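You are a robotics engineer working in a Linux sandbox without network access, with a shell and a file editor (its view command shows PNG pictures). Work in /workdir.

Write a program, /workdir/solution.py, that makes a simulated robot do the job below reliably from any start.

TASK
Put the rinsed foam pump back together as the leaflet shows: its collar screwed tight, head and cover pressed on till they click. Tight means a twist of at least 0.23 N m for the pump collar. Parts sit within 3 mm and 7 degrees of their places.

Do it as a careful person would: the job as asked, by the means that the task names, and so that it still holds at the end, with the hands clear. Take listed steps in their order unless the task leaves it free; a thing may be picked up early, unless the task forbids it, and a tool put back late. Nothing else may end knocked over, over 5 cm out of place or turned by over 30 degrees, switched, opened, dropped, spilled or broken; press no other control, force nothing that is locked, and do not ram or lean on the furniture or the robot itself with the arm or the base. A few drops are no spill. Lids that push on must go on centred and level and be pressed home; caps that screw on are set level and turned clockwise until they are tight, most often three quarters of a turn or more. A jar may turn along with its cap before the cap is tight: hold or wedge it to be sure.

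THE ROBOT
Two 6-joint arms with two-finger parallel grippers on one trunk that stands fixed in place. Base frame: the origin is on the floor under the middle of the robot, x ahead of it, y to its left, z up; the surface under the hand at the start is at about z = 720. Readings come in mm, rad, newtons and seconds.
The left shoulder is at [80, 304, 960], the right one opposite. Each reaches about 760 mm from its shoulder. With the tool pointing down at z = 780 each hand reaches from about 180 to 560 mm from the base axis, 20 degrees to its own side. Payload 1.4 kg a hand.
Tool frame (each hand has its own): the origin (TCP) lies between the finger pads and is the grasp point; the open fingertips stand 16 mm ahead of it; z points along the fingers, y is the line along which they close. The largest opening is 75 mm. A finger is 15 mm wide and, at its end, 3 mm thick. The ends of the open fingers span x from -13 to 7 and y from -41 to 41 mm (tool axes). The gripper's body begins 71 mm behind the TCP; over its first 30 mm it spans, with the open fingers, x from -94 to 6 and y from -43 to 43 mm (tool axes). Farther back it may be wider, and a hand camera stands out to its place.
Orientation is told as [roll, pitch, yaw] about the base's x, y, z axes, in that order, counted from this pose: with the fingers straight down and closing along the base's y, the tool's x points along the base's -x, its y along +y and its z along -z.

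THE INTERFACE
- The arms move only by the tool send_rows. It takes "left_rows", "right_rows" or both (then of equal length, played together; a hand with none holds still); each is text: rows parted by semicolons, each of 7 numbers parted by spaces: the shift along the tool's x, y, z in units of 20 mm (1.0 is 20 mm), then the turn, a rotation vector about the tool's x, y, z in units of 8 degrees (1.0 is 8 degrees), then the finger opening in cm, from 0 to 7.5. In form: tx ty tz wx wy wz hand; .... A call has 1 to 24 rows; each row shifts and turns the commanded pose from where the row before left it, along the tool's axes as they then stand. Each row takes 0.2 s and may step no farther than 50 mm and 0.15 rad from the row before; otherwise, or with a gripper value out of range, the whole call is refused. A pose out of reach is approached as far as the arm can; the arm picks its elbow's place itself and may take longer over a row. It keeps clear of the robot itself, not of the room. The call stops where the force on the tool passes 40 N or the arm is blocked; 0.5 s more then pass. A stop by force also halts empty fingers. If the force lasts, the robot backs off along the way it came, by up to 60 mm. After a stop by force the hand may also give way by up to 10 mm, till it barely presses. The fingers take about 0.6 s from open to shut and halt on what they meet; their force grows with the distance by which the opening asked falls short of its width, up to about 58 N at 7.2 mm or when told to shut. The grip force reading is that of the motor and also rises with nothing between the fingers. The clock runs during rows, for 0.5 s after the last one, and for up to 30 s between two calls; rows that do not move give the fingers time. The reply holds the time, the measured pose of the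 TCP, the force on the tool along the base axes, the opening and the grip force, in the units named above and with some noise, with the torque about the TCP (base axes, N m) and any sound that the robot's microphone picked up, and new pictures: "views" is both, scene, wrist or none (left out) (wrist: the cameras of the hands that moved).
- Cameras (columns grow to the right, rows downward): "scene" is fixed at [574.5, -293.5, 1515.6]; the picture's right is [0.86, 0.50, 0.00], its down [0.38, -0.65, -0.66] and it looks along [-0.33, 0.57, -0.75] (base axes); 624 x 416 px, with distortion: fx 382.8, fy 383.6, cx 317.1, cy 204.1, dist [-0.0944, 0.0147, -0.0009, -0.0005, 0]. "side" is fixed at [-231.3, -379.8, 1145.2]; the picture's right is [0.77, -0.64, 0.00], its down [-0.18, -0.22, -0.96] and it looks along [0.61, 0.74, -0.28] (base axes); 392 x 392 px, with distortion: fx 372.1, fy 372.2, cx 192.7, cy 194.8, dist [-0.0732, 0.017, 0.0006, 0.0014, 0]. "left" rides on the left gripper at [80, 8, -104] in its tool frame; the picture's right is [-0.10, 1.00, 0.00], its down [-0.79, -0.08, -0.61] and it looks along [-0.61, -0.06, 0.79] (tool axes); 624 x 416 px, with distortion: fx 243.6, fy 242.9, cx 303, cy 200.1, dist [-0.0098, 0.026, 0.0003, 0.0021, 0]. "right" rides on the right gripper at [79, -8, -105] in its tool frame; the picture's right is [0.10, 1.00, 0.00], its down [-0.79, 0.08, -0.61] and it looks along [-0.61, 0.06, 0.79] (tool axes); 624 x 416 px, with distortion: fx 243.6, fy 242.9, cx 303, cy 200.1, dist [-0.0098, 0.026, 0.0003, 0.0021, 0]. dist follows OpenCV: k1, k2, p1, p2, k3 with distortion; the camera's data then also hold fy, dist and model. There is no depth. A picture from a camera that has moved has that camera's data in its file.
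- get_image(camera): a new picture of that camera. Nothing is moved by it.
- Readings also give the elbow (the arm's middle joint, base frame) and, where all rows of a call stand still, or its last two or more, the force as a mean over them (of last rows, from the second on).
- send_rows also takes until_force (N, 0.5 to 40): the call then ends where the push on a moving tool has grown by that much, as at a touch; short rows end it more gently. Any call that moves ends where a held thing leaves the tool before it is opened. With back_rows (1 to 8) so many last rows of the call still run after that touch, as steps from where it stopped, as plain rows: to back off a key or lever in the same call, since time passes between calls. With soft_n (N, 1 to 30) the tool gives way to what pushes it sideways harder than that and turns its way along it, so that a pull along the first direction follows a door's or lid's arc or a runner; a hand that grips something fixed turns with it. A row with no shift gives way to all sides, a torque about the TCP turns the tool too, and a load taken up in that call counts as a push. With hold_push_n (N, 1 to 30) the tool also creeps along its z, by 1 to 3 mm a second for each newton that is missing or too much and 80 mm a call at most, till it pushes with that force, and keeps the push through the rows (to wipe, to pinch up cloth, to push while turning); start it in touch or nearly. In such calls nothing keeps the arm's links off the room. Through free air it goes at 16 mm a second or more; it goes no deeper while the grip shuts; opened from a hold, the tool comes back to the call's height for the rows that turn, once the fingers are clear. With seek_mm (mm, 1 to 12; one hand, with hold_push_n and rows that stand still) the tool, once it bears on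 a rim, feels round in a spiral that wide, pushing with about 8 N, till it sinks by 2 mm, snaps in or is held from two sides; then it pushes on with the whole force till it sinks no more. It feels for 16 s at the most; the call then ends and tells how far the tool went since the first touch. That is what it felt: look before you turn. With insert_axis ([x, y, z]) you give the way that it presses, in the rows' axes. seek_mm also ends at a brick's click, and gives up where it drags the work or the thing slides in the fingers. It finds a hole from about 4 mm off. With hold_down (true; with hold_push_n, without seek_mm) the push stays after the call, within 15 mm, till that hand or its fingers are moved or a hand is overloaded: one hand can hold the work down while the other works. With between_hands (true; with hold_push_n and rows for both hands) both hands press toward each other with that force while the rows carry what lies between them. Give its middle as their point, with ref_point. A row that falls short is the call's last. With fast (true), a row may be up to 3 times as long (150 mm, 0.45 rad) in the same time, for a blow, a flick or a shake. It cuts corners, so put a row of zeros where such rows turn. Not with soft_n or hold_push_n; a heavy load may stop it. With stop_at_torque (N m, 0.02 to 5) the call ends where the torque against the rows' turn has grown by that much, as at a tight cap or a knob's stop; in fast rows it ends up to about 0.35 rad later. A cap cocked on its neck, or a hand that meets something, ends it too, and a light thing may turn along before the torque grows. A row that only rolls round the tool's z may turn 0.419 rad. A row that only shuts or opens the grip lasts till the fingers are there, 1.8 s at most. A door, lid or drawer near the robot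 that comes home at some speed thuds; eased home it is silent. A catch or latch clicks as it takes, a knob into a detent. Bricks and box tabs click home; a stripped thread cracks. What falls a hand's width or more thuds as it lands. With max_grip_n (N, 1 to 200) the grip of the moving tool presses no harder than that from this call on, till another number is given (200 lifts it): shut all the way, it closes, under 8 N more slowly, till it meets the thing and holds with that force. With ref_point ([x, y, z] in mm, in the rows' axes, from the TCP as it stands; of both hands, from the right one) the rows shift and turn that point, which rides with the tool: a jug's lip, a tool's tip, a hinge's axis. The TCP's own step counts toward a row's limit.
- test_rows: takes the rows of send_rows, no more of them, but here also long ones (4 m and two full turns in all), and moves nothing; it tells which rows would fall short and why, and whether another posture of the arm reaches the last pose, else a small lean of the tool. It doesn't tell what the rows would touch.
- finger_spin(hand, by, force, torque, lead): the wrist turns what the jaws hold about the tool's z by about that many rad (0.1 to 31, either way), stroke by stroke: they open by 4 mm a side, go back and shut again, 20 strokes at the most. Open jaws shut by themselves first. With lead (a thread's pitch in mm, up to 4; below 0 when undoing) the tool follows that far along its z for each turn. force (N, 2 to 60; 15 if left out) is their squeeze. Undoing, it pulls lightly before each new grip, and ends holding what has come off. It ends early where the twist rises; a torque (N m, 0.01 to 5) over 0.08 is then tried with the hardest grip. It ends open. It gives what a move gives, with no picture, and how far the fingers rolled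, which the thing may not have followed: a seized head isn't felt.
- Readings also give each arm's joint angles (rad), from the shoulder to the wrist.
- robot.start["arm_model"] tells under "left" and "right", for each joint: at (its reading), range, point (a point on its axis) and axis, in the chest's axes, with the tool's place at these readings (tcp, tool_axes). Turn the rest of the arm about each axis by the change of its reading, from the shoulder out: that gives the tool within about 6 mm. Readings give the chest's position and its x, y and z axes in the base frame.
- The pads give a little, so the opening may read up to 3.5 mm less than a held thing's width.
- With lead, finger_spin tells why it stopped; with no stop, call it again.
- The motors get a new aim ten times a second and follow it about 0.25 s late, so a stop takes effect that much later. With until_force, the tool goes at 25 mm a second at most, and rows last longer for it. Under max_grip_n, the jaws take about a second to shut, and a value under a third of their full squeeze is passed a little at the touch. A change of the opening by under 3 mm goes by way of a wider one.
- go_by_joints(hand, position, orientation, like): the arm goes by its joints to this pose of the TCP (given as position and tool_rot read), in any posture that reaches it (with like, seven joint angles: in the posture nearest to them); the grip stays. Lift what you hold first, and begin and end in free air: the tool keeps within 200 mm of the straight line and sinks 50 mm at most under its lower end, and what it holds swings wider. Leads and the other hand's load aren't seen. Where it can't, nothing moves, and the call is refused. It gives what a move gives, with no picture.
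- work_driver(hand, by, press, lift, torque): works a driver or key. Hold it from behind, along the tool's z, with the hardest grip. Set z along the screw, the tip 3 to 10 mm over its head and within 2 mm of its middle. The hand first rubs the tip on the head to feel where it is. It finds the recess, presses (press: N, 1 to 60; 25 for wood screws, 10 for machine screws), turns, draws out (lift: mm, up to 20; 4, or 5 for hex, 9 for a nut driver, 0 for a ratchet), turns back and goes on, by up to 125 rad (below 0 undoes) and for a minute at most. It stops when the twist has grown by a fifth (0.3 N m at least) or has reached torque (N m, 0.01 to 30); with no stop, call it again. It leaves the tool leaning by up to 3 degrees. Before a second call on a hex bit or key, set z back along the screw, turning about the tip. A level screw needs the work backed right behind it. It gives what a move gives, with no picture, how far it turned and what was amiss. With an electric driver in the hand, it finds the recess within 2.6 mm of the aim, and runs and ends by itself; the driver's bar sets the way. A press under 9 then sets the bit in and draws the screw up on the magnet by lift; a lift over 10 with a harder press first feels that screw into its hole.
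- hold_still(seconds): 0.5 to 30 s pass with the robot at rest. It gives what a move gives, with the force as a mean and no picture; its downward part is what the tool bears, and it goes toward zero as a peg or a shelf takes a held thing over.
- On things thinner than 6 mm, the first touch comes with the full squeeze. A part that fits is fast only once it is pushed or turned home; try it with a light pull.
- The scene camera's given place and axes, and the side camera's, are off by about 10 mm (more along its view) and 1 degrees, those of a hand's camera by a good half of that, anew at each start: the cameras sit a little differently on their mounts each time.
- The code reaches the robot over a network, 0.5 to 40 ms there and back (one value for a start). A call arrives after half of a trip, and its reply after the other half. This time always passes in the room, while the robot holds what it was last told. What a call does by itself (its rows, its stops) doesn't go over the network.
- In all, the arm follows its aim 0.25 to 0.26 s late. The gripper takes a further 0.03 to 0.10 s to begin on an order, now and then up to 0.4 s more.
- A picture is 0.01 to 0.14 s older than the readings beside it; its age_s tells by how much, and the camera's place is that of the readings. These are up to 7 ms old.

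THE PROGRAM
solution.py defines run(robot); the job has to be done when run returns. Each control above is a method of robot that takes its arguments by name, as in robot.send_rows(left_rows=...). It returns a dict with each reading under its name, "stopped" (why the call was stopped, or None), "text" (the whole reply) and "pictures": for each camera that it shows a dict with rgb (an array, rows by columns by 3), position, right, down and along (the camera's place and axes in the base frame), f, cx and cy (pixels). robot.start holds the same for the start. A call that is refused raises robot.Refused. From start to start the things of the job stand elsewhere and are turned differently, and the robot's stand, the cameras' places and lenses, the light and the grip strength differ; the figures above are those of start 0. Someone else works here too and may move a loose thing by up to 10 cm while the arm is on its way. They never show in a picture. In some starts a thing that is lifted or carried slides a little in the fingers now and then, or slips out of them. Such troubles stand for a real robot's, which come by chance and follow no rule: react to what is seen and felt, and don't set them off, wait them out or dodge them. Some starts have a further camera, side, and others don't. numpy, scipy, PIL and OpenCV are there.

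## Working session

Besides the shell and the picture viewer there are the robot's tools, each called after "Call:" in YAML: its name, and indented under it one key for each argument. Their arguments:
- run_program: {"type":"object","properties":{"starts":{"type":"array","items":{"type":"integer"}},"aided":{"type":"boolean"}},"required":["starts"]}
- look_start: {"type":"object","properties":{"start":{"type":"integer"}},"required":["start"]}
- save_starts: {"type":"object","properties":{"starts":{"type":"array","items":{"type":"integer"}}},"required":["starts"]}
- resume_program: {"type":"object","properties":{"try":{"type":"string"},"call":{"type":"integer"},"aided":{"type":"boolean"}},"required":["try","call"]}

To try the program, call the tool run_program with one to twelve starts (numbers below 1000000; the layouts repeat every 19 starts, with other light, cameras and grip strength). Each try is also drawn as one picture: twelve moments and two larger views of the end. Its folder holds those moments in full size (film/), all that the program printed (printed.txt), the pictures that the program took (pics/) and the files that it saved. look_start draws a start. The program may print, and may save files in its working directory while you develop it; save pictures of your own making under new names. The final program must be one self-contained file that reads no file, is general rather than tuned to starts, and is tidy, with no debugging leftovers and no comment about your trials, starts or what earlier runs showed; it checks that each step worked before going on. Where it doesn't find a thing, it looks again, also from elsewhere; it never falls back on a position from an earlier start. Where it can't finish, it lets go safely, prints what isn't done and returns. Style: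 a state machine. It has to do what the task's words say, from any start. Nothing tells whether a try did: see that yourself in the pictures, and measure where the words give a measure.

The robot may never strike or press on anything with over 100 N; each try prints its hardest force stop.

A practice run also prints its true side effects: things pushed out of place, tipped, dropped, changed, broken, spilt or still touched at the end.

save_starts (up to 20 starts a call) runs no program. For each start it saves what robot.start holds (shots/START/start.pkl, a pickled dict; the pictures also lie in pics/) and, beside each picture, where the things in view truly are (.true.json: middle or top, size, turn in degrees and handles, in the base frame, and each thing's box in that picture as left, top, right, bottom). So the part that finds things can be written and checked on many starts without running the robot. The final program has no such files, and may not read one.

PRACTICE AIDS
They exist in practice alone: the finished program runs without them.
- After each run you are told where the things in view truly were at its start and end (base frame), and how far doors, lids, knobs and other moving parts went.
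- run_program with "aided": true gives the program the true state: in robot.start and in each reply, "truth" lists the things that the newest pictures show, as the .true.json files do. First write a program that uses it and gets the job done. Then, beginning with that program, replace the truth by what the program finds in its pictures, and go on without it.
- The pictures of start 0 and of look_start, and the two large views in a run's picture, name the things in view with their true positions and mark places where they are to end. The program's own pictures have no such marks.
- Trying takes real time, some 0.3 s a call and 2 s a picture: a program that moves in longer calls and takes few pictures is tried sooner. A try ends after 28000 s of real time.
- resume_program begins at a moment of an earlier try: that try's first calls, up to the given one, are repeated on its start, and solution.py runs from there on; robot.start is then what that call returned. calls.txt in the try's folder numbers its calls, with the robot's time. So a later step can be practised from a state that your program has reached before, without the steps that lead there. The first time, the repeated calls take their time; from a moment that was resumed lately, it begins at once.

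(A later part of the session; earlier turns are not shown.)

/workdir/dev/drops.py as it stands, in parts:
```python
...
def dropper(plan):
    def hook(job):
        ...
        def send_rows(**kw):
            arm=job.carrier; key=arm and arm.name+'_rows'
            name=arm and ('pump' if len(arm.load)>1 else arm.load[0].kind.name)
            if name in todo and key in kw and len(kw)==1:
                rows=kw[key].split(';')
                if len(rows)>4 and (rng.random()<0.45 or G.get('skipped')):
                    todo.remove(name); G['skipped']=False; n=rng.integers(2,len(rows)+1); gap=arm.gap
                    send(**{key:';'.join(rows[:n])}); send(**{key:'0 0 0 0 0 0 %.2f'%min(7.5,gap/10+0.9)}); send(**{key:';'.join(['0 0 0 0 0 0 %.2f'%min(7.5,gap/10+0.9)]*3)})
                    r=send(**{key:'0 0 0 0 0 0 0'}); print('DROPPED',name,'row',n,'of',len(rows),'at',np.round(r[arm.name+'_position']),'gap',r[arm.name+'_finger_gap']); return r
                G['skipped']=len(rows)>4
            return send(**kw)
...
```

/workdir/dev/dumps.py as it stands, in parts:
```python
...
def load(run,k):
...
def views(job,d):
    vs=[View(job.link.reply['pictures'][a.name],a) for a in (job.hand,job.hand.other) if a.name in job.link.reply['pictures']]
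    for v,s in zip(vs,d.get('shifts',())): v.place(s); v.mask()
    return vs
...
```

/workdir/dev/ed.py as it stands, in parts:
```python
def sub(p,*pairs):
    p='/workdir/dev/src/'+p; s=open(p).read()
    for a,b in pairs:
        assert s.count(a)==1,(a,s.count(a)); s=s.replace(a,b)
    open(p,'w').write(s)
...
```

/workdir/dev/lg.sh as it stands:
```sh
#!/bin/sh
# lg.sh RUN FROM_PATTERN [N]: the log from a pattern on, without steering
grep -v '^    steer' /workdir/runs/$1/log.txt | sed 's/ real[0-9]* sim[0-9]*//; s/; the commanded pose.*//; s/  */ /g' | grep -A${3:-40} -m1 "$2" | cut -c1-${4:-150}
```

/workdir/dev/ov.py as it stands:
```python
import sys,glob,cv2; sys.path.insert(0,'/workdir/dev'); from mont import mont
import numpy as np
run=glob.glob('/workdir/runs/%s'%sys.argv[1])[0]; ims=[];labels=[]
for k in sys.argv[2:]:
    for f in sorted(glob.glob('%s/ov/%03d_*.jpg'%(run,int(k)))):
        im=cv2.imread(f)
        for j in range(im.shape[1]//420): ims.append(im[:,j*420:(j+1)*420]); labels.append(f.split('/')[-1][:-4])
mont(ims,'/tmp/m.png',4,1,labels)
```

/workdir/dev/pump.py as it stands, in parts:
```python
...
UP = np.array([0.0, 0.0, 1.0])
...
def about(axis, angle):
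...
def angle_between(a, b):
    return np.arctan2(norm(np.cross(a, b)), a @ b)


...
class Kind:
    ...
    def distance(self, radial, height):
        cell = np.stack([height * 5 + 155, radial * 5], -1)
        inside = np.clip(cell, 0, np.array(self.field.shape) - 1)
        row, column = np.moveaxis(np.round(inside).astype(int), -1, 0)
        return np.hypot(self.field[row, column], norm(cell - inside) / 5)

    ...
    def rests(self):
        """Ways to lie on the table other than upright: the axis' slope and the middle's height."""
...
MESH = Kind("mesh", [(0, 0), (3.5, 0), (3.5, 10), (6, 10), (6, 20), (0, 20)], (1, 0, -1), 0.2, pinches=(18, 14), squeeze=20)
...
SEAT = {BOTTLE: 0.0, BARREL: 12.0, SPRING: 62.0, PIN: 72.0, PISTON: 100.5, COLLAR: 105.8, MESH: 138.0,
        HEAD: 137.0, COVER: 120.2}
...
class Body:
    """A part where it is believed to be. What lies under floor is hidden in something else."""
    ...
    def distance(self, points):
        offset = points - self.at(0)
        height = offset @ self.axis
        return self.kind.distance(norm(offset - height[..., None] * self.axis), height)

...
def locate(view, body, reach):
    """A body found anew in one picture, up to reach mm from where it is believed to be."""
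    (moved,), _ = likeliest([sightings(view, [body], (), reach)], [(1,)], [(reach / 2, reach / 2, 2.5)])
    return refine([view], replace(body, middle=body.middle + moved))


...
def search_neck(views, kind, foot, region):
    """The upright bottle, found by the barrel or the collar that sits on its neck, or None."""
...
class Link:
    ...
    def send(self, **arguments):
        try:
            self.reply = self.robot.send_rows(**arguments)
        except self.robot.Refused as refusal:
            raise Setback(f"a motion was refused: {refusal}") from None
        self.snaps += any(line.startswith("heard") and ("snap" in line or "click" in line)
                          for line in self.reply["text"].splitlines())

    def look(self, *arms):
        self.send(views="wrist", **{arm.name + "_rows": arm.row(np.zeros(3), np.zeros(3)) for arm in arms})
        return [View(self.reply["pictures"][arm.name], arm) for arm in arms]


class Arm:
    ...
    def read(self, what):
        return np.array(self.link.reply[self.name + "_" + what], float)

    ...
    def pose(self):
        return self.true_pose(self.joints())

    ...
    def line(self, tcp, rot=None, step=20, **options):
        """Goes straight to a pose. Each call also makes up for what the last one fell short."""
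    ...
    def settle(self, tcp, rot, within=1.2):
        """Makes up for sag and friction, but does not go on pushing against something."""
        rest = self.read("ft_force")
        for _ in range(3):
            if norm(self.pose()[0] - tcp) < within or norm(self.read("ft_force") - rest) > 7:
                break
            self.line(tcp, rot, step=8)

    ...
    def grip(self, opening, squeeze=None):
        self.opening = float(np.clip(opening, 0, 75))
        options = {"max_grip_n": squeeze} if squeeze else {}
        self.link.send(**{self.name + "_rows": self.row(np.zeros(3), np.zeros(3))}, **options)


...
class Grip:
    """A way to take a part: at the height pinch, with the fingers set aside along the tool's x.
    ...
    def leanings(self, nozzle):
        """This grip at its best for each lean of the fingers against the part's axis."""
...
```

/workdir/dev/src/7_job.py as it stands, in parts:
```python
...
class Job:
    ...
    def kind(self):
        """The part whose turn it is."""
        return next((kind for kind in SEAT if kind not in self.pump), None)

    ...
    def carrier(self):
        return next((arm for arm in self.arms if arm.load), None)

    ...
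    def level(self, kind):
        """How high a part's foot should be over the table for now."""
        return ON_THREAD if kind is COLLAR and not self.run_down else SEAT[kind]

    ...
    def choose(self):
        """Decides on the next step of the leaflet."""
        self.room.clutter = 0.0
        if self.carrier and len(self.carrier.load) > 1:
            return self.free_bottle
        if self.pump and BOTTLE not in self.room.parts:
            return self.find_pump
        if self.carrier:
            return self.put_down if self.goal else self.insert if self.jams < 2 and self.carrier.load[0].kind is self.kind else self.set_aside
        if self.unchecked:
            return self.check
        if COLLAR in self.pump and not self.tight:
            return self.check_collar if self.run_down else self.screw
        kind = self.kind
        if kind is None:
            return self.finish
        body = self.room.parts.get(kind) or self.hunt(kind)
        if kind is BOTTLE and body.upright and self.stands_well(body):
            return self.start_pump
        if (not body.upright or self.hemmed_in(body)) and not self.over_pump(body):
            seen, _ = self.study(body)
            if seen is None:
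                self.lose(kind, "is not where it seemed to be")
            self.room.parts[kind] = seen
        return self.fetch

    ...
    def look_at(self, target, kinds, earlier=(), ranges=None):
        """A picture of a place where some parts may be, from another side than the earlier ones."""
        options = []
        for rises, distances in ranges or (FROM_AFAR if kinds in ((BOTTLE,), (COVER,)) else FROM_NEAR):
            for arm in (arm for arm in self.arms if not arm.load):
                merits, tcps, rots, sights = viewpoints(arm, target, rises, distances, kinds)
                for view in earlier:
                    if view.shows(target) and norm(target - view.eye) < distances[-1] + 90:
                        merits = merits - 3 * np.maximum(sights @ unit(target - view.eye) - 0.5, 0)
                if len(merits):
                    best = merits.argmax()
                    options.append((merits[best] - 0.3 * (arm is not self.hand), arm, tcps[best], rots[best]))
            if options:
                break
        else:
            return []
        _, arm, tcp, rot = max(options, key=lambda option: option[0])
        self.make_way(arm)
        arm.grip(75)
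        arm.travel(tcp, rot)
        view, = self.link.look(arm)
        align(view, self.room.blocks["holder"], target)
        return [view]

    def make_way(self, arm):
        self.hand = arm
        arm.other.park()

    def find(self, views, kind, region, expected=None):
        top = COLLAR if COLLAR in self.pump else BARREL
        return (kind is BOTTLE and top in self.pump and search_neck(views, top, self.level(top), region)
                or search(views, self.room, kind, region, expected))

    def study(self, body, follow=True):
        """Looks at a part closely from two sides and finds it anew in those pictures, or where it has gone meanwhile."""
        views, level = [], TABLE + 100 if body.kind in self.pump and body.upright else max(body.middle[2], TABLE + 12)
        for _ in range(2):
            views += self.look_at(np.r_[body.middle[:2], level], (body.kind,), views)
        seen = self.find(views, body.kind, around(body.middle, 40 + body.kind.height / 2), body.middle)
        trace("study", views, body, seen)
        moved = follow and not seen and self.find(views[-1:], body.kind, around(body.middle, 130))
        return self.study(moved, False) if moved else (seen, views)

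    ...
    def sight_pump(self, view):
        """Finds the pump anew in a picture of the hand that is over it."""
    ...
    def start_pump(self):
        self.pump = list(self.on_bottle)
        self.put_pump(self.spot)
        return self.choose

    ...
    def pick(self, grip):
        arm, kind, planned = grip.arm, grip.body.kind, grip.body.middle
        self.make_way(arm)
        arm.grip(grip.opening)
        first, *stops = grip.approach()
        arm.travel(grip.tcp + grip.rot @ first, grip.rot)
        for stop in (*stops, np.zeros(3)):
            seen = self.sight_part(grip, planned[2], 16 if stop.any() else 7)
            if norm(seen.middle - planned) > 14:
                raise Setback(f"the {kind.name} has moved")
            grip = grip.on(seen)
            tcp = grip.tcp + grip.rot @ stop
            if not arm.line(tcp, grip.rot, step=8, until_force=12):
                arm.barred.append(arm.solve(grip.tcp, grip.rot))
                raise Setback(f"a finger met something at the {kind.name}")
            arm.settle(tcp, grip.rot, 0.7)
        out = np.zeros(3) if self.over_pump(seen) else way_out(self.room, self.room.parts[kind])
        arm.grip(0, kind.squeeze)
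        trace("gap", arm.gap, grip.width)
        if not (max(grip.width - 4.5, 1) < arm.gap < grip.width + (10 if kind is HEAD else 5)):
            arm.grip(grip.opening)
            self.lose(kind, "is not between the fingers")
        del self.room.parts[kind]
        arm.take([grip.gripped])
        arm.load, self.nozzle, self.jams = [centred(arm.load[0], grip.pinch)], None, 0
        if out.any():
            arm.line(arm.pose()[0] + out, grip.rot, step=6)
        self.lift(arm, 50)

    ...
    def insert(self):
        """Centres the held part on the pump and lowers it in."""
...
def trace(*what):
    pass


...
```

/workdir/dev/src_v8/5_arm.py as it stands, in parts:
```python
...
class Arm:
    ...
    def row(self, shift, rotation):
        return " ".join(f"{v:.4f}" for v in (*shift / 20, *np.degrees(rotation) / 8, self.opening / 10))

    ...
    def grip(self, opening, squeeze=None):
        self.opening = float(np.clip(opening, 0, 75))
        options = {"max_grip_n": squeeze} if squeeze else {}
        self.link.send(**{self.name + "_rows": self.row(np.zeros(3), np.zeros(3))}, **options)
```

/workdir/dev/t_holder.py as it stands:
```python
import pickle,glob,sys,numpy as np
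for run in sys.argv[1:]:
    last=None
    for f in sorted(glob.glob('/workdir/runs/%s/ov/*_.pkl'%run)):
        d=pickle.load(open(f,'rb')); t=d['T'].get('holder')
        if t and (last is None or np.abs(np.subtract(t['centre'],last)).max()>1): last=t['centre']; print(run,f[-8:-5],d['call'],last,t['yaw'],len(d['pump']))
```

Call:
resume_program:
  try: "046_start77"
  call: 249
  aided: true

```text
start 77: the program ran to its end; ended at 449 s after 1 calls; force stops 0; side effects: pump pin is still touched; picture: runs/048_start77/film.png
truly, at the start (base frame, mm): pump bottle middle [359.0, 243.0, 779.0], turned 179.0 degrees; pump barrel middle [485.0, 110.0, 732.0], turned 159.0 degrees; pump spring middle [446.0, 186.0, 738.0], turned 9.0 degrees; valve pin middle [269.0, 320.0, 748.0], turned -90.0 degrees; pump piston middle [222.0, 76.0, 743.0], turned 68.0 degrees; foam mesh middle [460.0, 220.0, 730.0], turned 6.0 degrees; pump collar middle [343.0, 1.0, 735.0], turned -54.0 degrees; pump head middle [243.0, 224.0, 734.0], turned -130.0 degrees; pump cover middle [385.0, 134.0, 747.0], turned 10.0 degrees; parts holder middle [314.0, 320.0, 762.0], turned -90.0 degrees; filter housing middle [305.0, -145.0, 785.0], turned -90.0 degrees; filter housing middle [393.0, -145.0, 785.0], turned -90.0 degrees; sediment cartridge middle [305.0, -240.0, 777.0], turned -90.0 degrees; filter housing middle [481.0, -145.0, 785.0], turned -90.0 degrees; drip grid middle [227.0, -200.0, 733.0], turned -90.0 degrees; carbon cartridge middle [393.0, -240.0, 777.0], turned -90.0 degrees
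truly, at the end (base frame, mm): pump bottle middle [359.0, 243.0, 779.0], turned 179.0 degrees; pump barrel middle [463.0, 124.0, 732.0], turned 29.0 degrees; valve pin middle [269.0, 318.0, 796.0], turned -88.0 degrees; pump piston middle [222.0, 76.0, 743.0], turned 68.0 degrees; foam mesh middle [460.0, 220.0, 730.0], turned 6.0 degrees; pump collar middle [343.0, 1.0, 735.0], turned -54.0 degrees; pump head middle [243.0, 224.0, 734.0], turned -130.0 degrees; pump cover middle [385.0, 134.0, 747.0], turned 10.0 degrees; parts holder middle [316.0, 319.0, 762.0], turned -89.0 degrees; sediment cartridge middle [305.0, -240.0, 777.0], turned -90.0 degrees; seal ring middle [245.0, -352.0, 734.0], turned -90.0 degrees; carbon cartridge middle [393.0, -240.0, 777.0], turned -90.0 degrees; filter housing middle [305.0, -145.0, 785.0], turned -90.0 degrees; seal ring middle [245.0, -440.0, 734.0], turned -90.0 degrees; drip grid middle [227.0, -200.0, 733.0], turned -90.0 degrees; filter housing middle [393.0, -145.0, 785.0], turned -90.0 degrees
start [271.0, 321.1, 775.0] [-0.6, -0.2, 0.4] [0.0, -0.02, -0.01] 4.8 None [('pin', [271.0, 319.0, 748.0], 0), ('holder', [316.0, 319.0, 762.0], 0)]
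[261.7 321.4 776.3] [[-0.51, -0.86, 0.002], [-0.86, 0.51, -0.007], [0.005, -0.006, -1.0]] [-0.038, -0.021, 1.058]
up [269.2, 319.6, 823.0] [-0.1, 0.5, -2.0] [0.0, -0.01, -0.01] 5.0 None [('pin', [269.0, 318.0, 796.0], 0), ('holder', [316.0, 319.0, 762.0], 0)]
```

```bash
cd /workdir; cat > solution.py <<'EOF'
import sys; sys.path.insert(0,'/workdir/dev')
from dumps import *
def run(robot):
    job,d=load('046_start77',34); job.link.robot=robot; job.link.reply=robot.start; arm=job.arms[0]; arm.opening=0
    def T():
        job.link.look(arm); return {t['name'].split()[-1]:t for t in job.link.reply['truth']}
    tcp,rot=arm.pose(); p0=np.array(T()['pin']['centre'])
    for dy,ax,ay in ((0,0,0),(3,0,0),(-3,0,0),(0,3,0),(0,-3,0),(0,6,0),(0,-6,0),(0,0,5),(0,0,-5)):
        arm.grip(27); p=np.array(T()['pin']['centre'])
        r=rot@about(0,np.radians(ax))@about(1,np.radians(ay)); t=tcp+(p-p0)*[1,1,0]+dy*rot[:,1]+10*(rot[:,2]-r[:,2])
        arm.line(t,r,step=5); arm.settle(t,r,0.7); arm.grip(0,12); g=arm.gap; a=T(); t=arm.pose()[0]
        arm.line(t+9*UP,r,step=6); b=T()
        print(dy,ax,ay,'gap',g,arm.gap,'pin',a['pin']['centre'],a['pin']['tilt'],b['pin']['centre'],b['pin']['tilt'],'holder',b['holder']['centre'],b['holder']['tilt'],arm.read('ft_force'))
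        arm.line(t,r,step=6)
EOF
```

```text
(no output)
```

Call:
resume_program:
  try: "046_start77"
  call: 249
  aided: true

```text
start 77: the program ran to its end; ended at 538 s after 88 calls; force stops 0; side effects: pump pin is still touched; picture: runs/049_start77/film.png
truly, at the start (base frame, mm): pump bottle middle [359.0, 243.0, 779.0], turned 179.0 degrees; pump barrel middle [485.0, 110.0, 732.0], turned 159.0 degrees; pump spring middle [446.0, 186.0, 738.0], turned 9.0 degrees; valve pin middle [269.0, 320.0, 748.0], turned -90.0 degrees; pump piston middle [222.0, 76.0, 743.0], turned 68.0 degrees; foam mesh middle [460.0, 220.0, 730.0], turned 6.0 degrees; pump collar middle [343.0, 1.0, 735.0], turned -54.0 degrees; pump head middle [243.0, 224.0, 734.0], turned -130.0 degrees; pump cover middle [385.0, 134.0, 747.0], turned 10.0 degrees; parts holder middle [314.0, 320.0, 762.0], turned -90.0 degrees; filter housing middle [305.0, -145.0, 785.0], turned -90.0 degrees; filter housing middle [393.0, -145.0, 785.0], turned -90.0 degrees; sediment cartridge middle [305.0, -240.0, 777.0], turned -90.0 degrees; filter housing middle [481.0, -145.0, 785.0], turned -90.0 degrees; drip grid middle [227.0, -200.0, 733.0], turned -90.0 degrees; carbon cartridge middle [393.0, -240.0, 777.0], turned -90.0 degrees
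truly, at the end (base frame, mm): pump bottle middle [359.0, 243.0, 779.0], turned 179.0 degrees; pump barrel middle [463.0, 124.0, 732.0], turned 29.0 degrees; valve pin middle [279.0, 313.0, 750.0], turned -82.0 degrees; pump piston middle [222.0, 76.0, 743.0], turned 68.0 degrees; foam mesh middle [460.0, 220.0, 730.0], turned 6.0 degrees; pump collar middle [343.0, 1.0, 735.0], turned -54.0 degrees; pump head middle [243.0, 224.0, 734.0], turned -130.0 degrees; pump cover middle [385.0, 134.0, 747.0], turned 10.0 degrees; parts holder middle [324.0, 314.0, 762.0], turned -89.0 degrees; sediment cartridge middle [305.0, -240.0, 777.0], turned -90.0 degrees; seal ring middle [245.0, -352.0, 734.0], turned -90.0 degrees; carbon cartridge middle [393.0, -240.0, 777.0], turned -90.0 degrees; filter housing middle [305.0, -145.0, 785.0], turned -90.0 degrees; seal ring middle [245.0, -440.0, 734.0], turned -90.0 degrees; drip grid middle [227.0, -200.0, 733.0], turned -90.0 degrees; seal rest middle [245.0, -440.0, 726.0], turned -90.0 degrees
0 0 0 gap 4.7 4.7 pin [271.0, 319.0, 748.0] 0 [270.0, 318.0, 756.0] 0 holder [316.0, 319.0, 762.0] 0 [-0.3  0.4 -0.7]
3 0 0 gap 5.3 4.9 pin [271.0, 320.0, 748.0] 1 [270.0, 320.0, 756.0] 1 holder [316.0, 320.0, 762.0] 0 [-0.8 -0.4 -0.5]
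-3 0 0 gap 5.0 5.0 pin [273.0, 318.0, 748.0] 0 [272.0, 317.0, 756.0] 0 holder [318.0, 318.0, 762.0] 0 [-0.4  0.9 -0.6]
0 3 0 gap 5.1 5.1 pin [275.0, 316.0, 748.0] 3 [275.0, 316.0, 756.0] 3 holder [321.0, 316.0, 762.0] 0 [ 0.  -0.2 -0.8]
0 -3 0 gap 5.1 5.1 pin [276.0, 316.0, 748.0] 2 [275.0, 316.0, 757.0] 2 holder [319.0, 318.0, 762.0] 0 [-1.8 -0.2 -0.9]
0 6 0 gap 4.8 4.8 pin [278.0, 314.0, 748.0] 6 [278.0, 314.0, 756.0] 6 holder [324.0, 314.0, 762.0] 0 [-0.1 -0.9 -0.9]
0 -6 0 gap 5.0 5.0 pin [278.0, 315.0, 748.0] 5 [277.0, 315.0, 756.0] 5 holder [321.0, 316.0, 762.0] 0 [0.4 0.4 0. ]
0 0 5 gap 5.0 5.0 pin [278.0, 314.0, 748.0] 4 [278.0, 314.0, 756.0] 4 holder [324.0, 314.0, 762.0] 0 [ 0.4 -0.5 -1.7]
0 0 -5 gap 5.1 5.1 pin [278.0, 313.0, 748.0] 7 [278.0, 313.0, 755.0] 7 holder [324.0, 315.0, 762.0] 0 [ 0.   0.4 -0.5]
```

```bash
cd /workdir; python3 dev/t_holder.py 046_start77; grep -n "sim[0-9]*" runs/046_start77/log.txt | sed -n 8,40p | cut -c1-70; python3 dev/ov.py 046_start77 34 39 44 49 64 71
```

```text
046_start77 001 40 [314.0, 320.0, 762.0] -90.0 1
046_start77 035 256 [319.0, 335.0, 762.0] -91.0 3
046_start77 040 285 [309.0, 352.0, 762.0] -88.0 3
046_start77 045 315 [301.0, 357.0, 762.0] -85.0 3
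046_start77 050 343 [290.0, 367.0, 762.0] -80.0 3
046_start77 055 368 [300.0, 365.0, 762.0] -72.0 3
046_start77 057 375 [304.0, 355.0, 762.0] -77.0 3
046_start77 058 379 [302.0, 349.0, 762.0] -78.0 3
046_start77 060 395 [294.0, 344.0, 762.0] -82.0 3
046_start77 065 421 [310.0, 278.0, 762.0] -26.0 3
046_start77 066 425 [308.0, 277.0, 762.0] -26.0 3
046_start77 072 461 [305.0, 278.0, 762.0] -27.0 3
35:FETCH barrel call144 real487 sim289
40:INSERT barrel call158 real514 sim310
45:CHECK barrel call193 real604 sim356
47:FETCH spring call194 real609 sim357
52:INSERT spring call207 real645 sim385
56:CHECK spring call229 real699 sim416
60:FETCH pin call235 real715 sim428
65:INSERT pin call250 real743 sim449
68:RECOVER pin call251 real750 sim452
71:FETCH pin call263 real776 sim473
76:INSERT pin call279 real811 sim501
79:RECOVER pin call280 real817 sim504
82:FETCH pin call293 real850 sim528
87:INSERT pin call309 real880 sim555
90:RECOVER pin call310 real887 sim558
93:FETCH pin call322 real911 sim577
98:INSERT pin call337 real942 sim602
101:RECOVER pin call338 real950 sim606
104:FETCH pin call351 real979 sim627
109:INSERT pin call362 real1006 sim650
112:RECOVER pin call363 real1015 sim654
115:FETCH pin call375 real1046 sim674
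122:RECOVER pin call390 real1084 sim701
125:FETCH pin call403 real1112 sim722
130:INSERT pin call417 real1143 sim748
133:RECOVER pin call418 real1156 sim753
141:FETCH pin call440 real1232 sim801
146:INSERT pin call456 real1269 sim834
150:CHECK pin call475 real1322 sim867
154:FETCH piston call479 real1332 sim876
159:INSERT piston call495 real1362 sim901
163:CHECK piston call521 real1442 sim938
165:FETCH collar call523 real1454 sim943
```

View /workdir/runs/046_start77/film/06_555s.png

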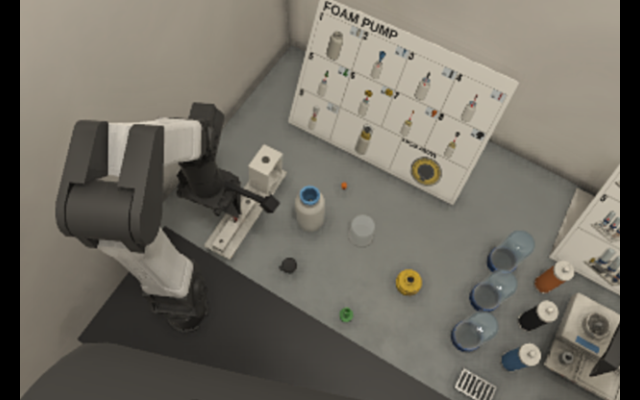

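```bash
cd /workdir; python3 -c "
import cv2,numpy as np
a=[cv2.resize(cv2.imread('runs/046_start77/film/%s.png'%n)[110:290,160:340],None,fx=4,fy=4,interpolation=cv2.INTER_CUBIC) for n in ('06_555s','05_404s')]
cv2.imwrite('/tmp/z.png',np.hstack(a))"
```

```text
(no output)
```

View /tmp/z.png

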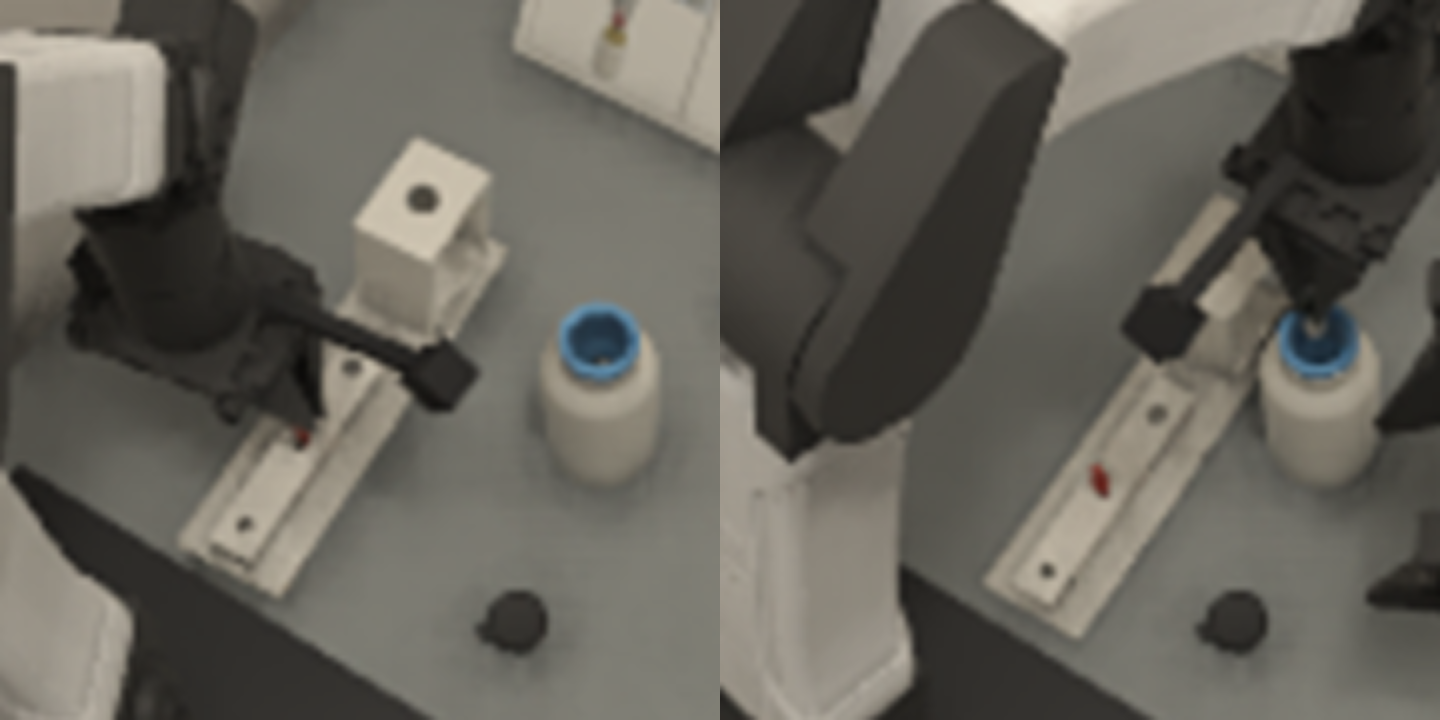

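View /tmp/m.png

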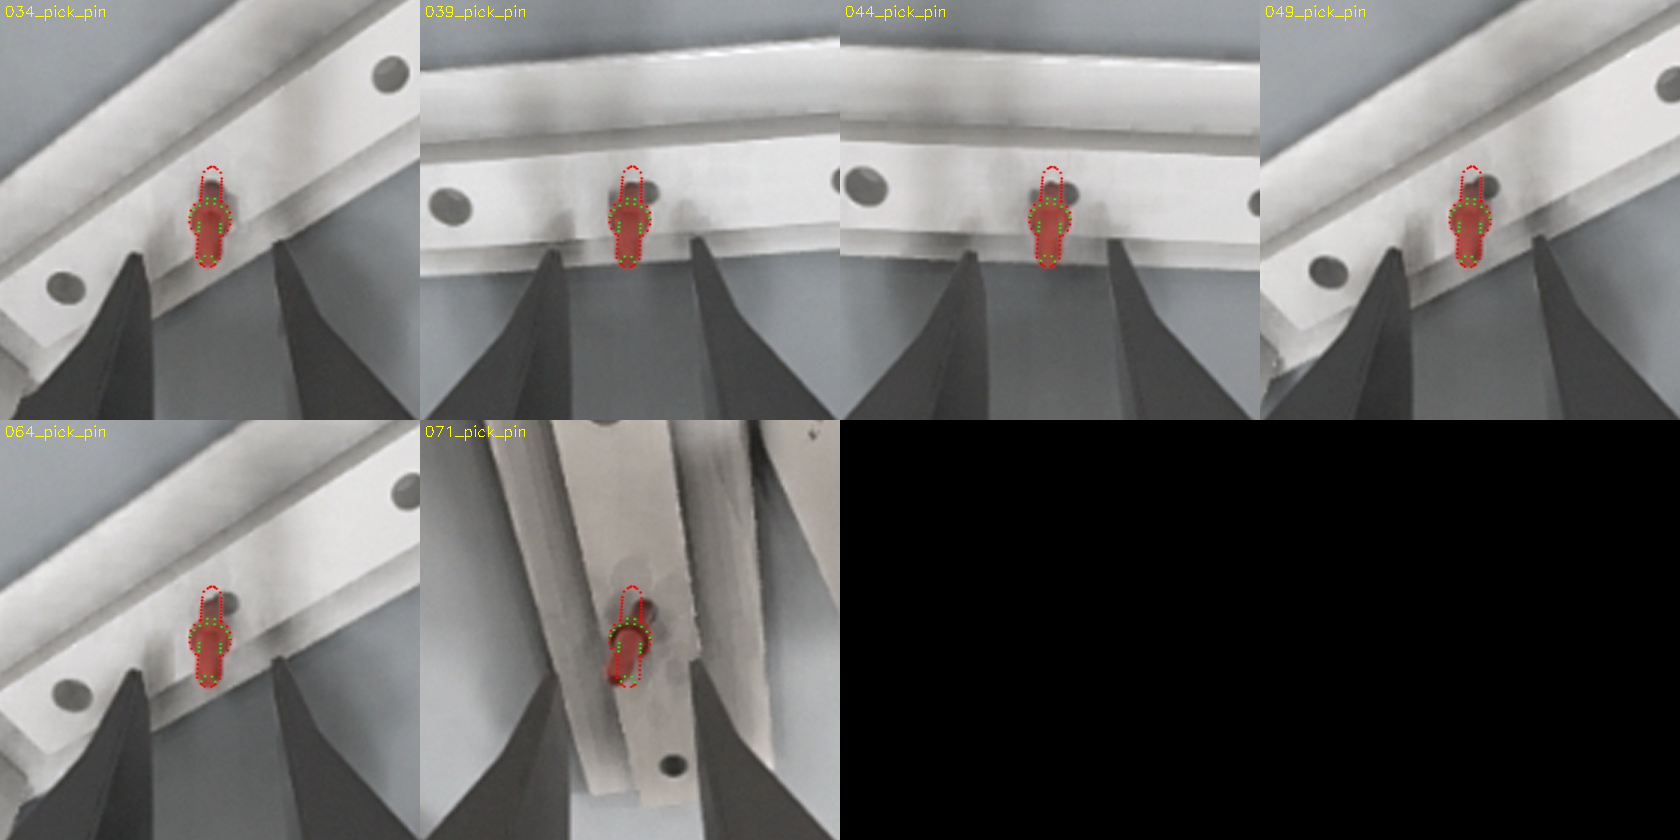

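```bash
cd /workdir; cat > solution.py <<'EOF'
import sys; sys.path.insert(0,'/workdir/dev')
from dumps import *
def run(robot):
    job,d=load('046_start77',34); job.link.robot=robot; job.link.reply=robot.start; arm=job.arms[0]; arm.opening=0
    def T():
        job.link.look(arm); return {t['name'].split()[-1]:t for t in job.link.reply['truth']}
    def rel(t): return about(2,-np.radians(t['holder']['yaw']+90))@np.subtract(t['pin']['centre'],t['holder']['centre'])+[45,0,14]
    tcp,rot=arm.pose(); p0=np.array(T()['pin']['centre']); arm.grip(27); b=T()
    for mode,dy in (('slow',4),('slow',-4),('slow',6),('slow',-6),('fast',2),('fast',-2),('fast',4),('fast',-4),('fast',6),('fast',-6)):
        p=np.array(b['pin']['centre'])
        t=tcp+(p-p0)*[1,1,0]+dy*rot[:,1]
        arm.line(t,rot,step=5); arm.settle(t,rot,0.7)
        if mode=='slow':
            job.link.send(left_rows=';'.join('0 0 0 0 0 0 %.2f'%(g/10) for g in (21,18,15,12,9,6)))
        arm.grip(0,12); g=arm.gap; a=T(); arm.grip(27); b=T()
        print(mode,dy,'gap',g,'pin',np.subtract(a['pin']['centre'],p),rel(a),a['pin']['tilt'],rel(b),b['pin']['tilt'])
EOF
```

```text
(no output)
```

Call:
resume_program:
  try: "046_start77"
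  call: 249
  aided: true

```text
start 77: the program ran to its end; ended at 520 s after 67 calls; force stops 0; side effects: none; picture: runs/050_start77/film.png
truly, at the start (base frame, mm): pump bottle middle [359.0, 243.0, 779.0], turned 179.0 degrees; pump barrel middle [485.0, 110.0, 732.0], turned 159.0 degrees; pump spring middle [446.0, 186.0, 738.0], turned 9.0 degrees; valve pin middle [269.0, 320.0, 748.0], turned -90.0 degrees; pump piston middle [222.0, 76.0, 743.0], turned 68.0 degrees; foam mesh middle [460.0, 220.0, 730.0], turned 6.0 degrees; pump collar middle [343.0, 1.0, 735.0], turned -54.0 degrees; pump head middle [243.0, 224.0, 734.0], turned -130.0 degrees; pump cover middle [385.0, 134.0, 747.0], turned 10.0 degrees; parts holder middle [314.0, 320.0, 762.0], turned -90.0 degrees; filter housing middle [305.0, -145.0, 785.0], turned -90.0 degrees; filter housing middle [393.0, -145.0, 785.0], turned -90.0 degrees; sediment cartridge middle [305.0, -240.0, 777.0], turned -90.0 degrees; filter housing middle [481.0, -145.0, 785.0], turned -90.0 degrees; drip grid middle [227.0, -200.0, 733.0], turned -90.0 degrees; carbon cartridge middle [393.0, -240.0, 777.0], turned -90.0 degrees
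truly, at the end (base frame, mm): pump bottle middle [359.0, 243.0, 779.0], turned 179.0 degrees; pump barrel middle [463.0, 124.0, 732.0], turned 29.0 degrees; valve pin middle [276.0, 313.0, 748.0], turned -84.0 degrees; pump piston middle [222.0, 76.0, 743.0], turned 68.0 degrees; foam mesh middle [460.0, 220.0, 730.0], turned 6.0 degrees; pump collar middle [343.0, 1.0, 735.0], turned -54.0 degrees; pump head middle [243.0, 224.0, 734.0], turned -130.0 degrees; pump cover middle [385.0, 134.0, 747.0], turned 10.0 degrees; parts holder middle [323.0, 315.0, 762.0], turned -88.0 degrees; sediment cartridge middle [305.0, -240.0, 777.0], turned -90.0 degrees; seal ring middle [245.0, -352.0, 734.0], turned -90.0 degrees; carbon cartridge middle [393.0, -240.0, 777.0], turned -90.0 degrees; filter housing middle [305.0, -145.0, 785.0], turned -90.0 degrees; seal ring middle [245.0, -440.0, 734.0], turned -90.0 degrees; drip grid middle [227.0, -200.0, 733.0], turned -90.0 degrees; seal rest middle [245.0, -440.0, 726.0], turned -90.0 degrees
slow 4 gap 5.1 pin [-2.  2.  0.] [0. 1. 0.] 2 [0. 1. 0.] 2
slow -4 gap 4.9 pin [ 3. -3.  0.] [-1.   0.8  0. ] 1 [-1.  -0.2  0. ] 0
slow 6 gap 5.2 pin [-4.  4.  0.] [-1.  1.  0.] 0 [-1.  0.  0.] 0
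slow -6 gap 5.1 pin [ 4. -3.  0.] [-0.  -0.2  0. ] 2 [0.  0.8 0. ] 0
fast 2 gap 5.2 pin [-1.  0.  0.] [-1.   0.8  0. ] 1 [ 1.  -0.2  0. ] 5
fast -2 gap 5.0 pin [ 2. -2.  0.] [-0.  -0.2  0. ] 0 [1.  0.8 0. ] 4
fast 4 gap 5.1 pin [-3.  1.  0.] [-1.   0.8  0. ] 2 [1.  0.8 0. ] 7
fast -4 gap 5.0 pin [ 3. -2.  0.] [1.  0.8 0. ] 3 [0.  0.8 0. ] 4
fast 6 gap 5.1 pin [-5.  1.  0.] [-1.  -0.2  0. ] 1 [-1.  -0.2  0. ] 0
fast -6 gap 5.3 pin [ 6. -2.  0.] [-0.   0.6  0. ] 1 [-2.  -0.4  0. ] 8
```

```bash
cd /workdir/dev; cat > e1.py <<'EOF'
from ed import *
sub('7_job.py',
('''        top = COLLAR if COLLAR in self.pump else BARREL
        return (kind is BOTTLE and top in self.pump and search_neck(views, top, self.level(top), region)
''','''        built = self.pump or self.on_bottle
        top = COLLAR if COLLAR in built else BARREL
        return (kind is BOTTLE and top in built and search_neck(views, top, self.level(top), region)
'''),
('''TABLE + 100 if body.kind in self.pump and body.upright else''','''TABLE + 100 if body.kind is BOTTLE and body.upright else'''),
('''        view, = self.link.look(arm)
        seen = locate(view, self.room.parts[goal.kind], 12)
''','''        view, = self.link.look(arm)
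        if goal.kind is BOTTLE and goal.upright and len(self.on_bottle) > 1:
            self.start_pump()
            self.sight_pump(view)
            return self.choose
        seen = locate(view, self.room.parts[goal.kind], 12)
'''),
('''        arm.grip(0, kind.squeeze)
        trace("gap", arm.gap, grip.width)
''','''        arm.close_on(grip.width, kind.squeeze)
        trace("gap", arm.gap, grip.width)
'''),
('''            return self.put_down if self.goal else self.insert if self.jams < 2 and self.carrier.load[0].kind is self.kind else self.set_aside
''','''            fits = self.jams < 2 and self.carrier.load[0].kind is self.kind
            return self.put_down if self.goal else self.insert if fits else self.set_aside
'''))
sub('5_arm.py',
('''        self.link.send(**{self.name + "_rows": self.row(np.zeros(3), np.zeros(3))}, **options)
''','''        self.link.send(**{self.name + "_rows": self.row(np.zeros(3), np.zeros(3))}, **options)

    def close_on(self, width, squeeze):
        """Shuts the fingers on a part. They go in short steps to a slim one, so as not to strike it."""
        if width < 14:
            rows = []
            for self.opening in width + np.array([10.6, 7.4, 4.2, 1.0]):
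                rows += [self.row(np.zeros(3), np.zeros(3))] * (self.opening < self.gap - 3)
            self.link.send(**{self.name + "_rows": ";".join(rows)}, max_grip_n=squeeze)
        self.grip(0, squeeze)
'''))
EOF
cat ed.py; sh lg.sh 046_start41 "LET FALL" 60; cat drops.py
```

```text
def sub(p,*pairs):
    p='/workdir/dev/src/'+p; s=open(p).read()
    for a,b in pairs:
        assert s.count(a)==1,(a,s.count(a)); s=s.replace(a,b)
    open(p,'w').write(s)
def between(p,a,b,new):
    p='/workdir/dev/src/'+p; s=open(p).read(); assert s.count(a)==1,(a,s.count(a)); i=s.index(a); j=s.index(b,i); open(p,'w').write(s[:i]+new+s[j:])
"""Dev only: lets held things fall, the way a slip does."""
import os,re,devrun; from devrun import *
def dropper(plan):
    def hook(job):
        m=re.search(r'start(\d+)',os.getcwd()); s=int(m[1]) if m else 0
        todo=list(plan.get(s,'').split()); rng=np.random.default_rng(s); rb=job.link.robot; send=rb.send_rows; print('DROPS',s,todo)
        def send_rows(**kw):
            arm=job.carrier; key=arm and arm.name+'_rows'
            name=arm and ('pump' if len(arm.load)>1 else arm.load[0].kind.name)
            if name in todo and key in kw and len(kw)==1:
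                rows=kw[key].split(';')
                if len(rows)>4 and (rng.random()<0.45 or G.get('skipped')):
                    todo.remove(name); G['skipped']=False; n=rng.integers(2,len(rows)+1); gap=arm.gap
                    send(**{key:';'.join(rows[:n])}); send(**{key:'0 0 0 0 0 0 %.2f'%min(7.5,gap/10+0.9)}); send(**{key:';'.join(['0 0 0 0 0 0 %.2f'%min(7.5,gap/10+0.9)]*3)})
                    r=send(**{key:'0 0 0 0 0 0 0'}); print('DROPPED',name,'row',n,'of',len(rows),'at',np.round(r[arm.name+'_position']),'gap',r[arm.name+'_finger_gap']); return r
                G['skipped']=len(rows)>4
            return send(**kw)
        rb.send_rows=send_rows
        steer=job.steer
        def steer2(arm,origin,gate,floor):
            key='askew-'+arm.load[0].kind.name
            if key in todo:
                todo.remove(key); off={'piston':3,'collar':3,'mesh':1.5,'head':2.5,'barrel':2,'cover':3,'pin':2,'spring':4}[key[6:]]
                arm.nudge(np.r_[(origin-arm.held()[0].at(0))[:2]+off*about(2,s)[:2,0],-1]); gap=arm.gap; k=arm.name+'_rows'
                send(**{k:'0 0 0 0 0 0 %.2f'%min(7.5,gap/10+1.4)}); send(**{k:';'.join(['0 0 0 0 0 0 %.2f'%min(7.5,gap/10+1.4)]*3)})
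                job.link.reply=send(**{k:'0 0 0 0 0 0 %.2f'%min(7.5,gap/10+1.4)}); arm.held_gap=200; arm.opening=arm.gap; print('LET FALL',key)
                raise Setback('left the fingers (forced)')
            return steer(arm,origin,gate,floor)
        job.steer=steer2
        if 'shift' in todo:
            ins=job.insert
            def insert():
                if 'shift' in todo and job.kind is PISTON:
                    todo.remove('shift'); xy=max((job.spot+70*about(2,a)[:2,0] for a in circle(12)),key=lambda p:spot_merit(job.room,BOTTLE,p[None])[0]+0*p[0]); print('SHIFTED',job.spot,xy); job.put_pump(xy)
                return ins()
            job.insert=insert
    return hook
```

```bash
cd /workdir/dev; python3 - <<'EOF'
s=open('e1.py').read()
a=s.index("sub('5_arm.py'")
s=s[:a]+'''sub('5_arm.py',
(\'\'\'        self.link.send(**{self.name + "_rows": self.row(np.zeros(3), np.zeros(3))}, **options)
\'\'\',\'\'\'        self.link.send(**{self.name + "_rows": self.row(np.zeros(3), np.zeros(3))}, **options)

    def close_on(self, width, squeeze):
        """Shuts the fingers on a part, by short steps on a slim one so as not to strike it."""
        stages = np.arange(width + 1, self.gap - 3, 3.2)[3::-1]
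        if width < 14 and len(stages):
            rows = ";".join(f"0 0 0 0 0 0 {opening / 10:.2f}" for opening in stages)
            self.link.send(**{self.name + "_rows": rows}, max_grip_n=squeeze)
        self.grip(0, squeeze)
\'\'\'))
'''
open('e1.py','w').write(s)
EOF
python3 e1.py; sh build.sh; sh lg.sh 046_start41 "DROPPED" 40; python3 ov.py 046_start41 46 47 48; ls ../runs/046_start41/ov | tail -30
```

```text
DROPPED mesh row 12 of 16 at [521. 304. 968.] gap 0.5
setback: the mesh left the fingers
RECOVER mesh call396
 042 hunt mesh at [530. 300.] None T [482. 363. 730.]
 align 1.39 [-3.4 0.9 3.4]
 043 hunt mesh at [470. 300.] None T [482. 363. 730.]
 044 hunt mesh at [470. 360.] [480.2 369.3 729.9] s0.66 tilt0 T[-1.8 6.3 -0.1] 180 T [482. 363. 730.]
 046 study(2) [479.1 361.5 728.7] s0.68 tilt180 T[-2.9 -1.5 -1.3] 180
 048 study(2) [479.5 361.4 728.5] s0.68 tilt180 T[-2.5 -1.6 -1.5] 180
FETCH mesh call420
setback: the mesh cannot be gripped where it seems to be
RECOVER mesh call420
 049 hunt mesh at [470. 360.] [478.3 362.4 729.9] s0.70 tilt180 T[-3.7 -0.6 -0.1] 180 T [482. 363. 730.]
 051 study(2) [479. 361. 728.4] s0.68 tilt180 T[-3. -2. -1.6] 180
 053 study(2) [479.3 361.1 728.4] s0.67 tilt180 T[-2.7 -1.9 -1.6] 180
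FETCH mesh call437
setback: the mesh cannot be gripped where it seems to be
RECOVER mesh call437
 054 hunt mesh at [470. 360.] [477.7 362.2 729.9] s0.69 tilt180 T[-4.3 -0.8 -0.1] 180 T [482. 363. 730.]
 056 study(2) [479.2 361.2 728.2] s0.68 tilt180 T[-2.8 -1.8 -1.8] 180
 058 study(2) [479.4 361.3 728.3] s0.68 tilt180 T[-2.6 -1.7 -1.7] 180
FETCH mesh call454
setback: the mesh cannot be gripped where it seems to be
RECOVER mesh call454
 059 hunt mesh at [470. 360.] [477.3 362.1 729.9] s0.69 tilt180 T[-4.7 -0.9 -0.1] 180 T [482. 363. 730.]
 061 study(2) [479.2 361.4 728.2] s0.68 tilt180 T[-2.8 -1.6 -1.8] 180
 063 study(2) [479.3 361.4 728.4] s0.67 tilt180 T[-2.7 -1.6 -1.6] 180
FETCH mesh call471
setback: the mesh cannot be gripped where it seems to be
RECOVER mesh call471
 064 hunt mesh at [470. 360.] [477.5 362. 729.9] s0.69 tilt180 T[-4.5 -1. -0.1] 180 T [482. 363. 730.]
 066 study(2) [479.4 361. 728.4] s0.68 tilt180 T[-2.6 -2. -1.6] 180
 068 study(2) [479.1 362.5 729.4] s0.68 tilt180 T[-2.9 -0.5 -0.6] 180
FETCH mesh call488
setback: the mesh cannot be gripped where it seems to be
RECOVER mesh call488
 069 hunt mesh at [470. 360.] [478.4 362.3 729.9] s0.70 tilt180 T[-3.6 -0.7 -0.1] 180 T [482. 363. 730.]
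 071 study(2) [479.3 361. 728.4] s0.68 tilt180 T[-2.7 -2. -1.6] 180
 073 study(2) [479.4 362.6 729.5] s0.68 tilt180 T[-2.6 -0.4 -0.5] 180
FETCH mesh call505
setback: the mesh cannot be gripped where it seems to be
113_.pkl
114.was
114_.pkl
114_pick_mesh.jpg
115_.pkl
116_.pkl
117_.pkl
118_.pkl
119_.pkl
120_.pkl
121_.pkl
122_.pkl
123_.pkl
124_.pkl
125_.pkl
126_.pkl
127_.pkl
128_.pkl
129_.pkl
130_.pkl
131_.pkl
132_.pkl
133_.pkl
134_.pkl
135_.pkl
136_.pkl
137_.pkl
138_.pkl
139_.pkl
140_.pklTraceback (most recent call last):
  File "/workdir/dev/ov.py", line 8, in <module>
    mont(ims,'/tmp/m.png',4,1,labels)
    ~~~~^^^^^^^^^^^^^^^^^^^^^^^^^^^^^
  File "/workdir/dev/mont.py", line 5, in mont
    H=max(i.shape[0] for i in ims);W=max(i.shape[1] for i in ims)
ValueError: max() iterable argument is empty
```

```bash
cd /workdir/dev; cat t_top.py; cat > e2.py <<'EOF'
from dumps import *
import time
job,d=load('046_start41',48); room=job.room
print({k:(v['centre'],v['tilt']) for k,v in d['T'].items()})
print({k.name:b.middle for k,b in room.parts.items()}, room.blocks['holder'][4][0], room.blocks['leaflet'][0][0])
body=Body(MESH,np.array([479.5,361.4,728.5]),-UP); room.parts[MESH]=body
for n in room.blocks: print(n, room.distance(body.middle,[m for m in room.blocks if m!=n]+list(SEAT)+['table']))
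for pinch in (18,14,10,6,3):
  for play,aside in ((22,0),(11,0)):
    g=Grip(job.arms[0],body,pinch,play,aside).leanings(None)
    print(pinch,play,[(round(np.degrees(angle_between(x.rot[:,2],-UP))),round(x.merit,1)) for x in g])
print(MESH.rests())
vs=views(job,d); cv2.imwrite('/tmp/m.png',cv2.resize((255*np.clip(vs[0].rgb*0.55,0,1)**0.8).astype(np.uint8)[:,:,::-1],None,fx=2,fy=2))
EOF
python3 e2.py
```

```text
from t_plan import *
def setup(s):
    S=pickle.load(open(f'surveys/{s}.pkl','rb')); E,P=pickle.load(open(f'surveys/cal{s}.pk','rb')); blocks,parts=pickle.load(open(f'surveys/map{s}.pk','rb'))
    rb=Fake(S[0]); rb.w={}; job=Job(rb); room=job.room; room.blocks=blocks
    for a,e in zip(job.arms,E): a.error=e
    room.parts={k:Body(k,*parts[k.name]) for k in SEAT}
    if s==14: _,_,_,T=survey(s); room.parts[SPRING]=Body(SPRING,T['spring'][0]['c'],UP)
    return job
def top(room,label):
    g=grid(np.arange(700,100,-2.),np.arange(600,-250,-2.)); im=np.zeros((len(g),3),np.uint8)+40
    for z,c in ((723,(90,90,90)),(732,(150,150,150)),(750,(120,200,120)),(790,(80,160,255)),(845,(80,80,255))):
        im[room.distance(np.c_[g,np.full(len(g),z)],('table',))<1.5]=c
    im=im.reshape(300,-1,3).copy()
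    for k,b in room.parts.items(): cv2.putText(im,k.name[:3],(int((600-b.middle[1])/2)+4,int((700-b.middle[0])/2)),0,0.35,(255,255,255))
    cv2.putText(im,str(label),(4,16),0,0.6,(0,255,255)); return im
if __name__=='__main__':
    from mont import mont
    mont([top(setup(s).room,s) for s in map(int,sys.argv[1:])],'/tmp/top.png',4)
{'bottle': ([329.0, 97.0, 779.0], 0), 'barrel': ([329.0, 97.0, 789.0], 0), 'spring': ([328.0, 97.0, 800.0], 0), 'pin': ([328.0, 96.0, 815.0], 0), 'piston': ([329.0, 96.0, 844.0], 0), 'mesh': ([482.0, 363.0, 730.0], 180), 'collar': ([329.0, 97.0, 841.0], 0), 'head': ([438.0, 9.0, 734.0], 0), 'cover': ([328.0, 214.0, 747.0], 0), 'holder': ([356.0, 310.0, 762.0], 0), 'leaflet': ([679.0, 133.0, 853.0], 0), 'cartridge': ([355.0, -240.0, 777.0], 0), 'ring': ([295.0, -440.0, 734.0], 0), 'housing': ([355.0, -145.0, 785.0], 0), 'grid': ([277.0, -200.0, 733.0], 0)}
{'head': array([432.6,   6.3, 735. ]), 'cover': array([324.6, 210.5, 747.2]), 'bottle': array([329.9,  92.8, 779. ]), 'barrel': array([329.9,  92.8, 789. ]), 'spring': array([329.9,  92.8, 800. ]), 'pin': array([329.9,  92.8, 815. ]), 'piston': array([329.9,  92.8, 844.1]), 'collar': array([329.9,  92.8, 840.9]), 'mesh': array([479.1, 361.5, 728.7])} [428.4 312.  801. ] [714.5 129.7 819.2]
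robot 90.0
holder 23.086548415548116
leaflet 90.0
wall 90.0
housings 90.0
18 22 [(8, np.float64(1.7)), (17, np.float64(0.1)), (17, np.float64(0.9)), (8, np.float64(1.9))]
18 11 [(8, np.float64(1.7)), (17, np.float64(0.1)), (25, np.float64(-0.1)), (34, np.float64(0.4)), (42, np.float64(0.5)), (17, np.float64(0.9)), (8, np.float64(1.9))]
14 22 [(8, np.float64(1.7)), (17, np.float64(0.1)), (17, np.float64(0.9)), (8, np.float64(1.9))]
14 11 [(8, np.float64(1.7)), (17, np.float64(0.1)), (25, np.float64(-0.1)), (34, np.float64(0.4)), (42, np.float64(0.5)), (17, np.float64(0.9)), (8, np.float64(1.9))]
10 22 [(8, np.float64(1.7)), (17, np.float64(0.3)), (17, np.float64(0.9)), (8, np.float64(1.9))]
10 11 [(8, np.float64(1.7)), (17, np.float64(0.3)), (25, np.float64(-0.1)), (34, np.float64(0.4)), (42, np.float64(0.5)), (17, np.float64(0.9)), (8, np.float64(1.9))]
6 22 []
6 11 []
3 22 [(8, np.float64(1.8)), (17, np.float64(1.0)), (25, np.float64(-2.0)), (17, np.float64(0.9)), (8, np.float64(1.9))]
3 11 [(8, np.float64(1.8)), (17, np.float64(1.0)), (25, np.float64(1.1)), (17, np.float64(1.0)), (8, np.float64(1.9))]
[(np.float64(3.141592653589793), np.float64(10.0)), (np.float64(1.5707963267948966), np.float64(6.0))]
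```

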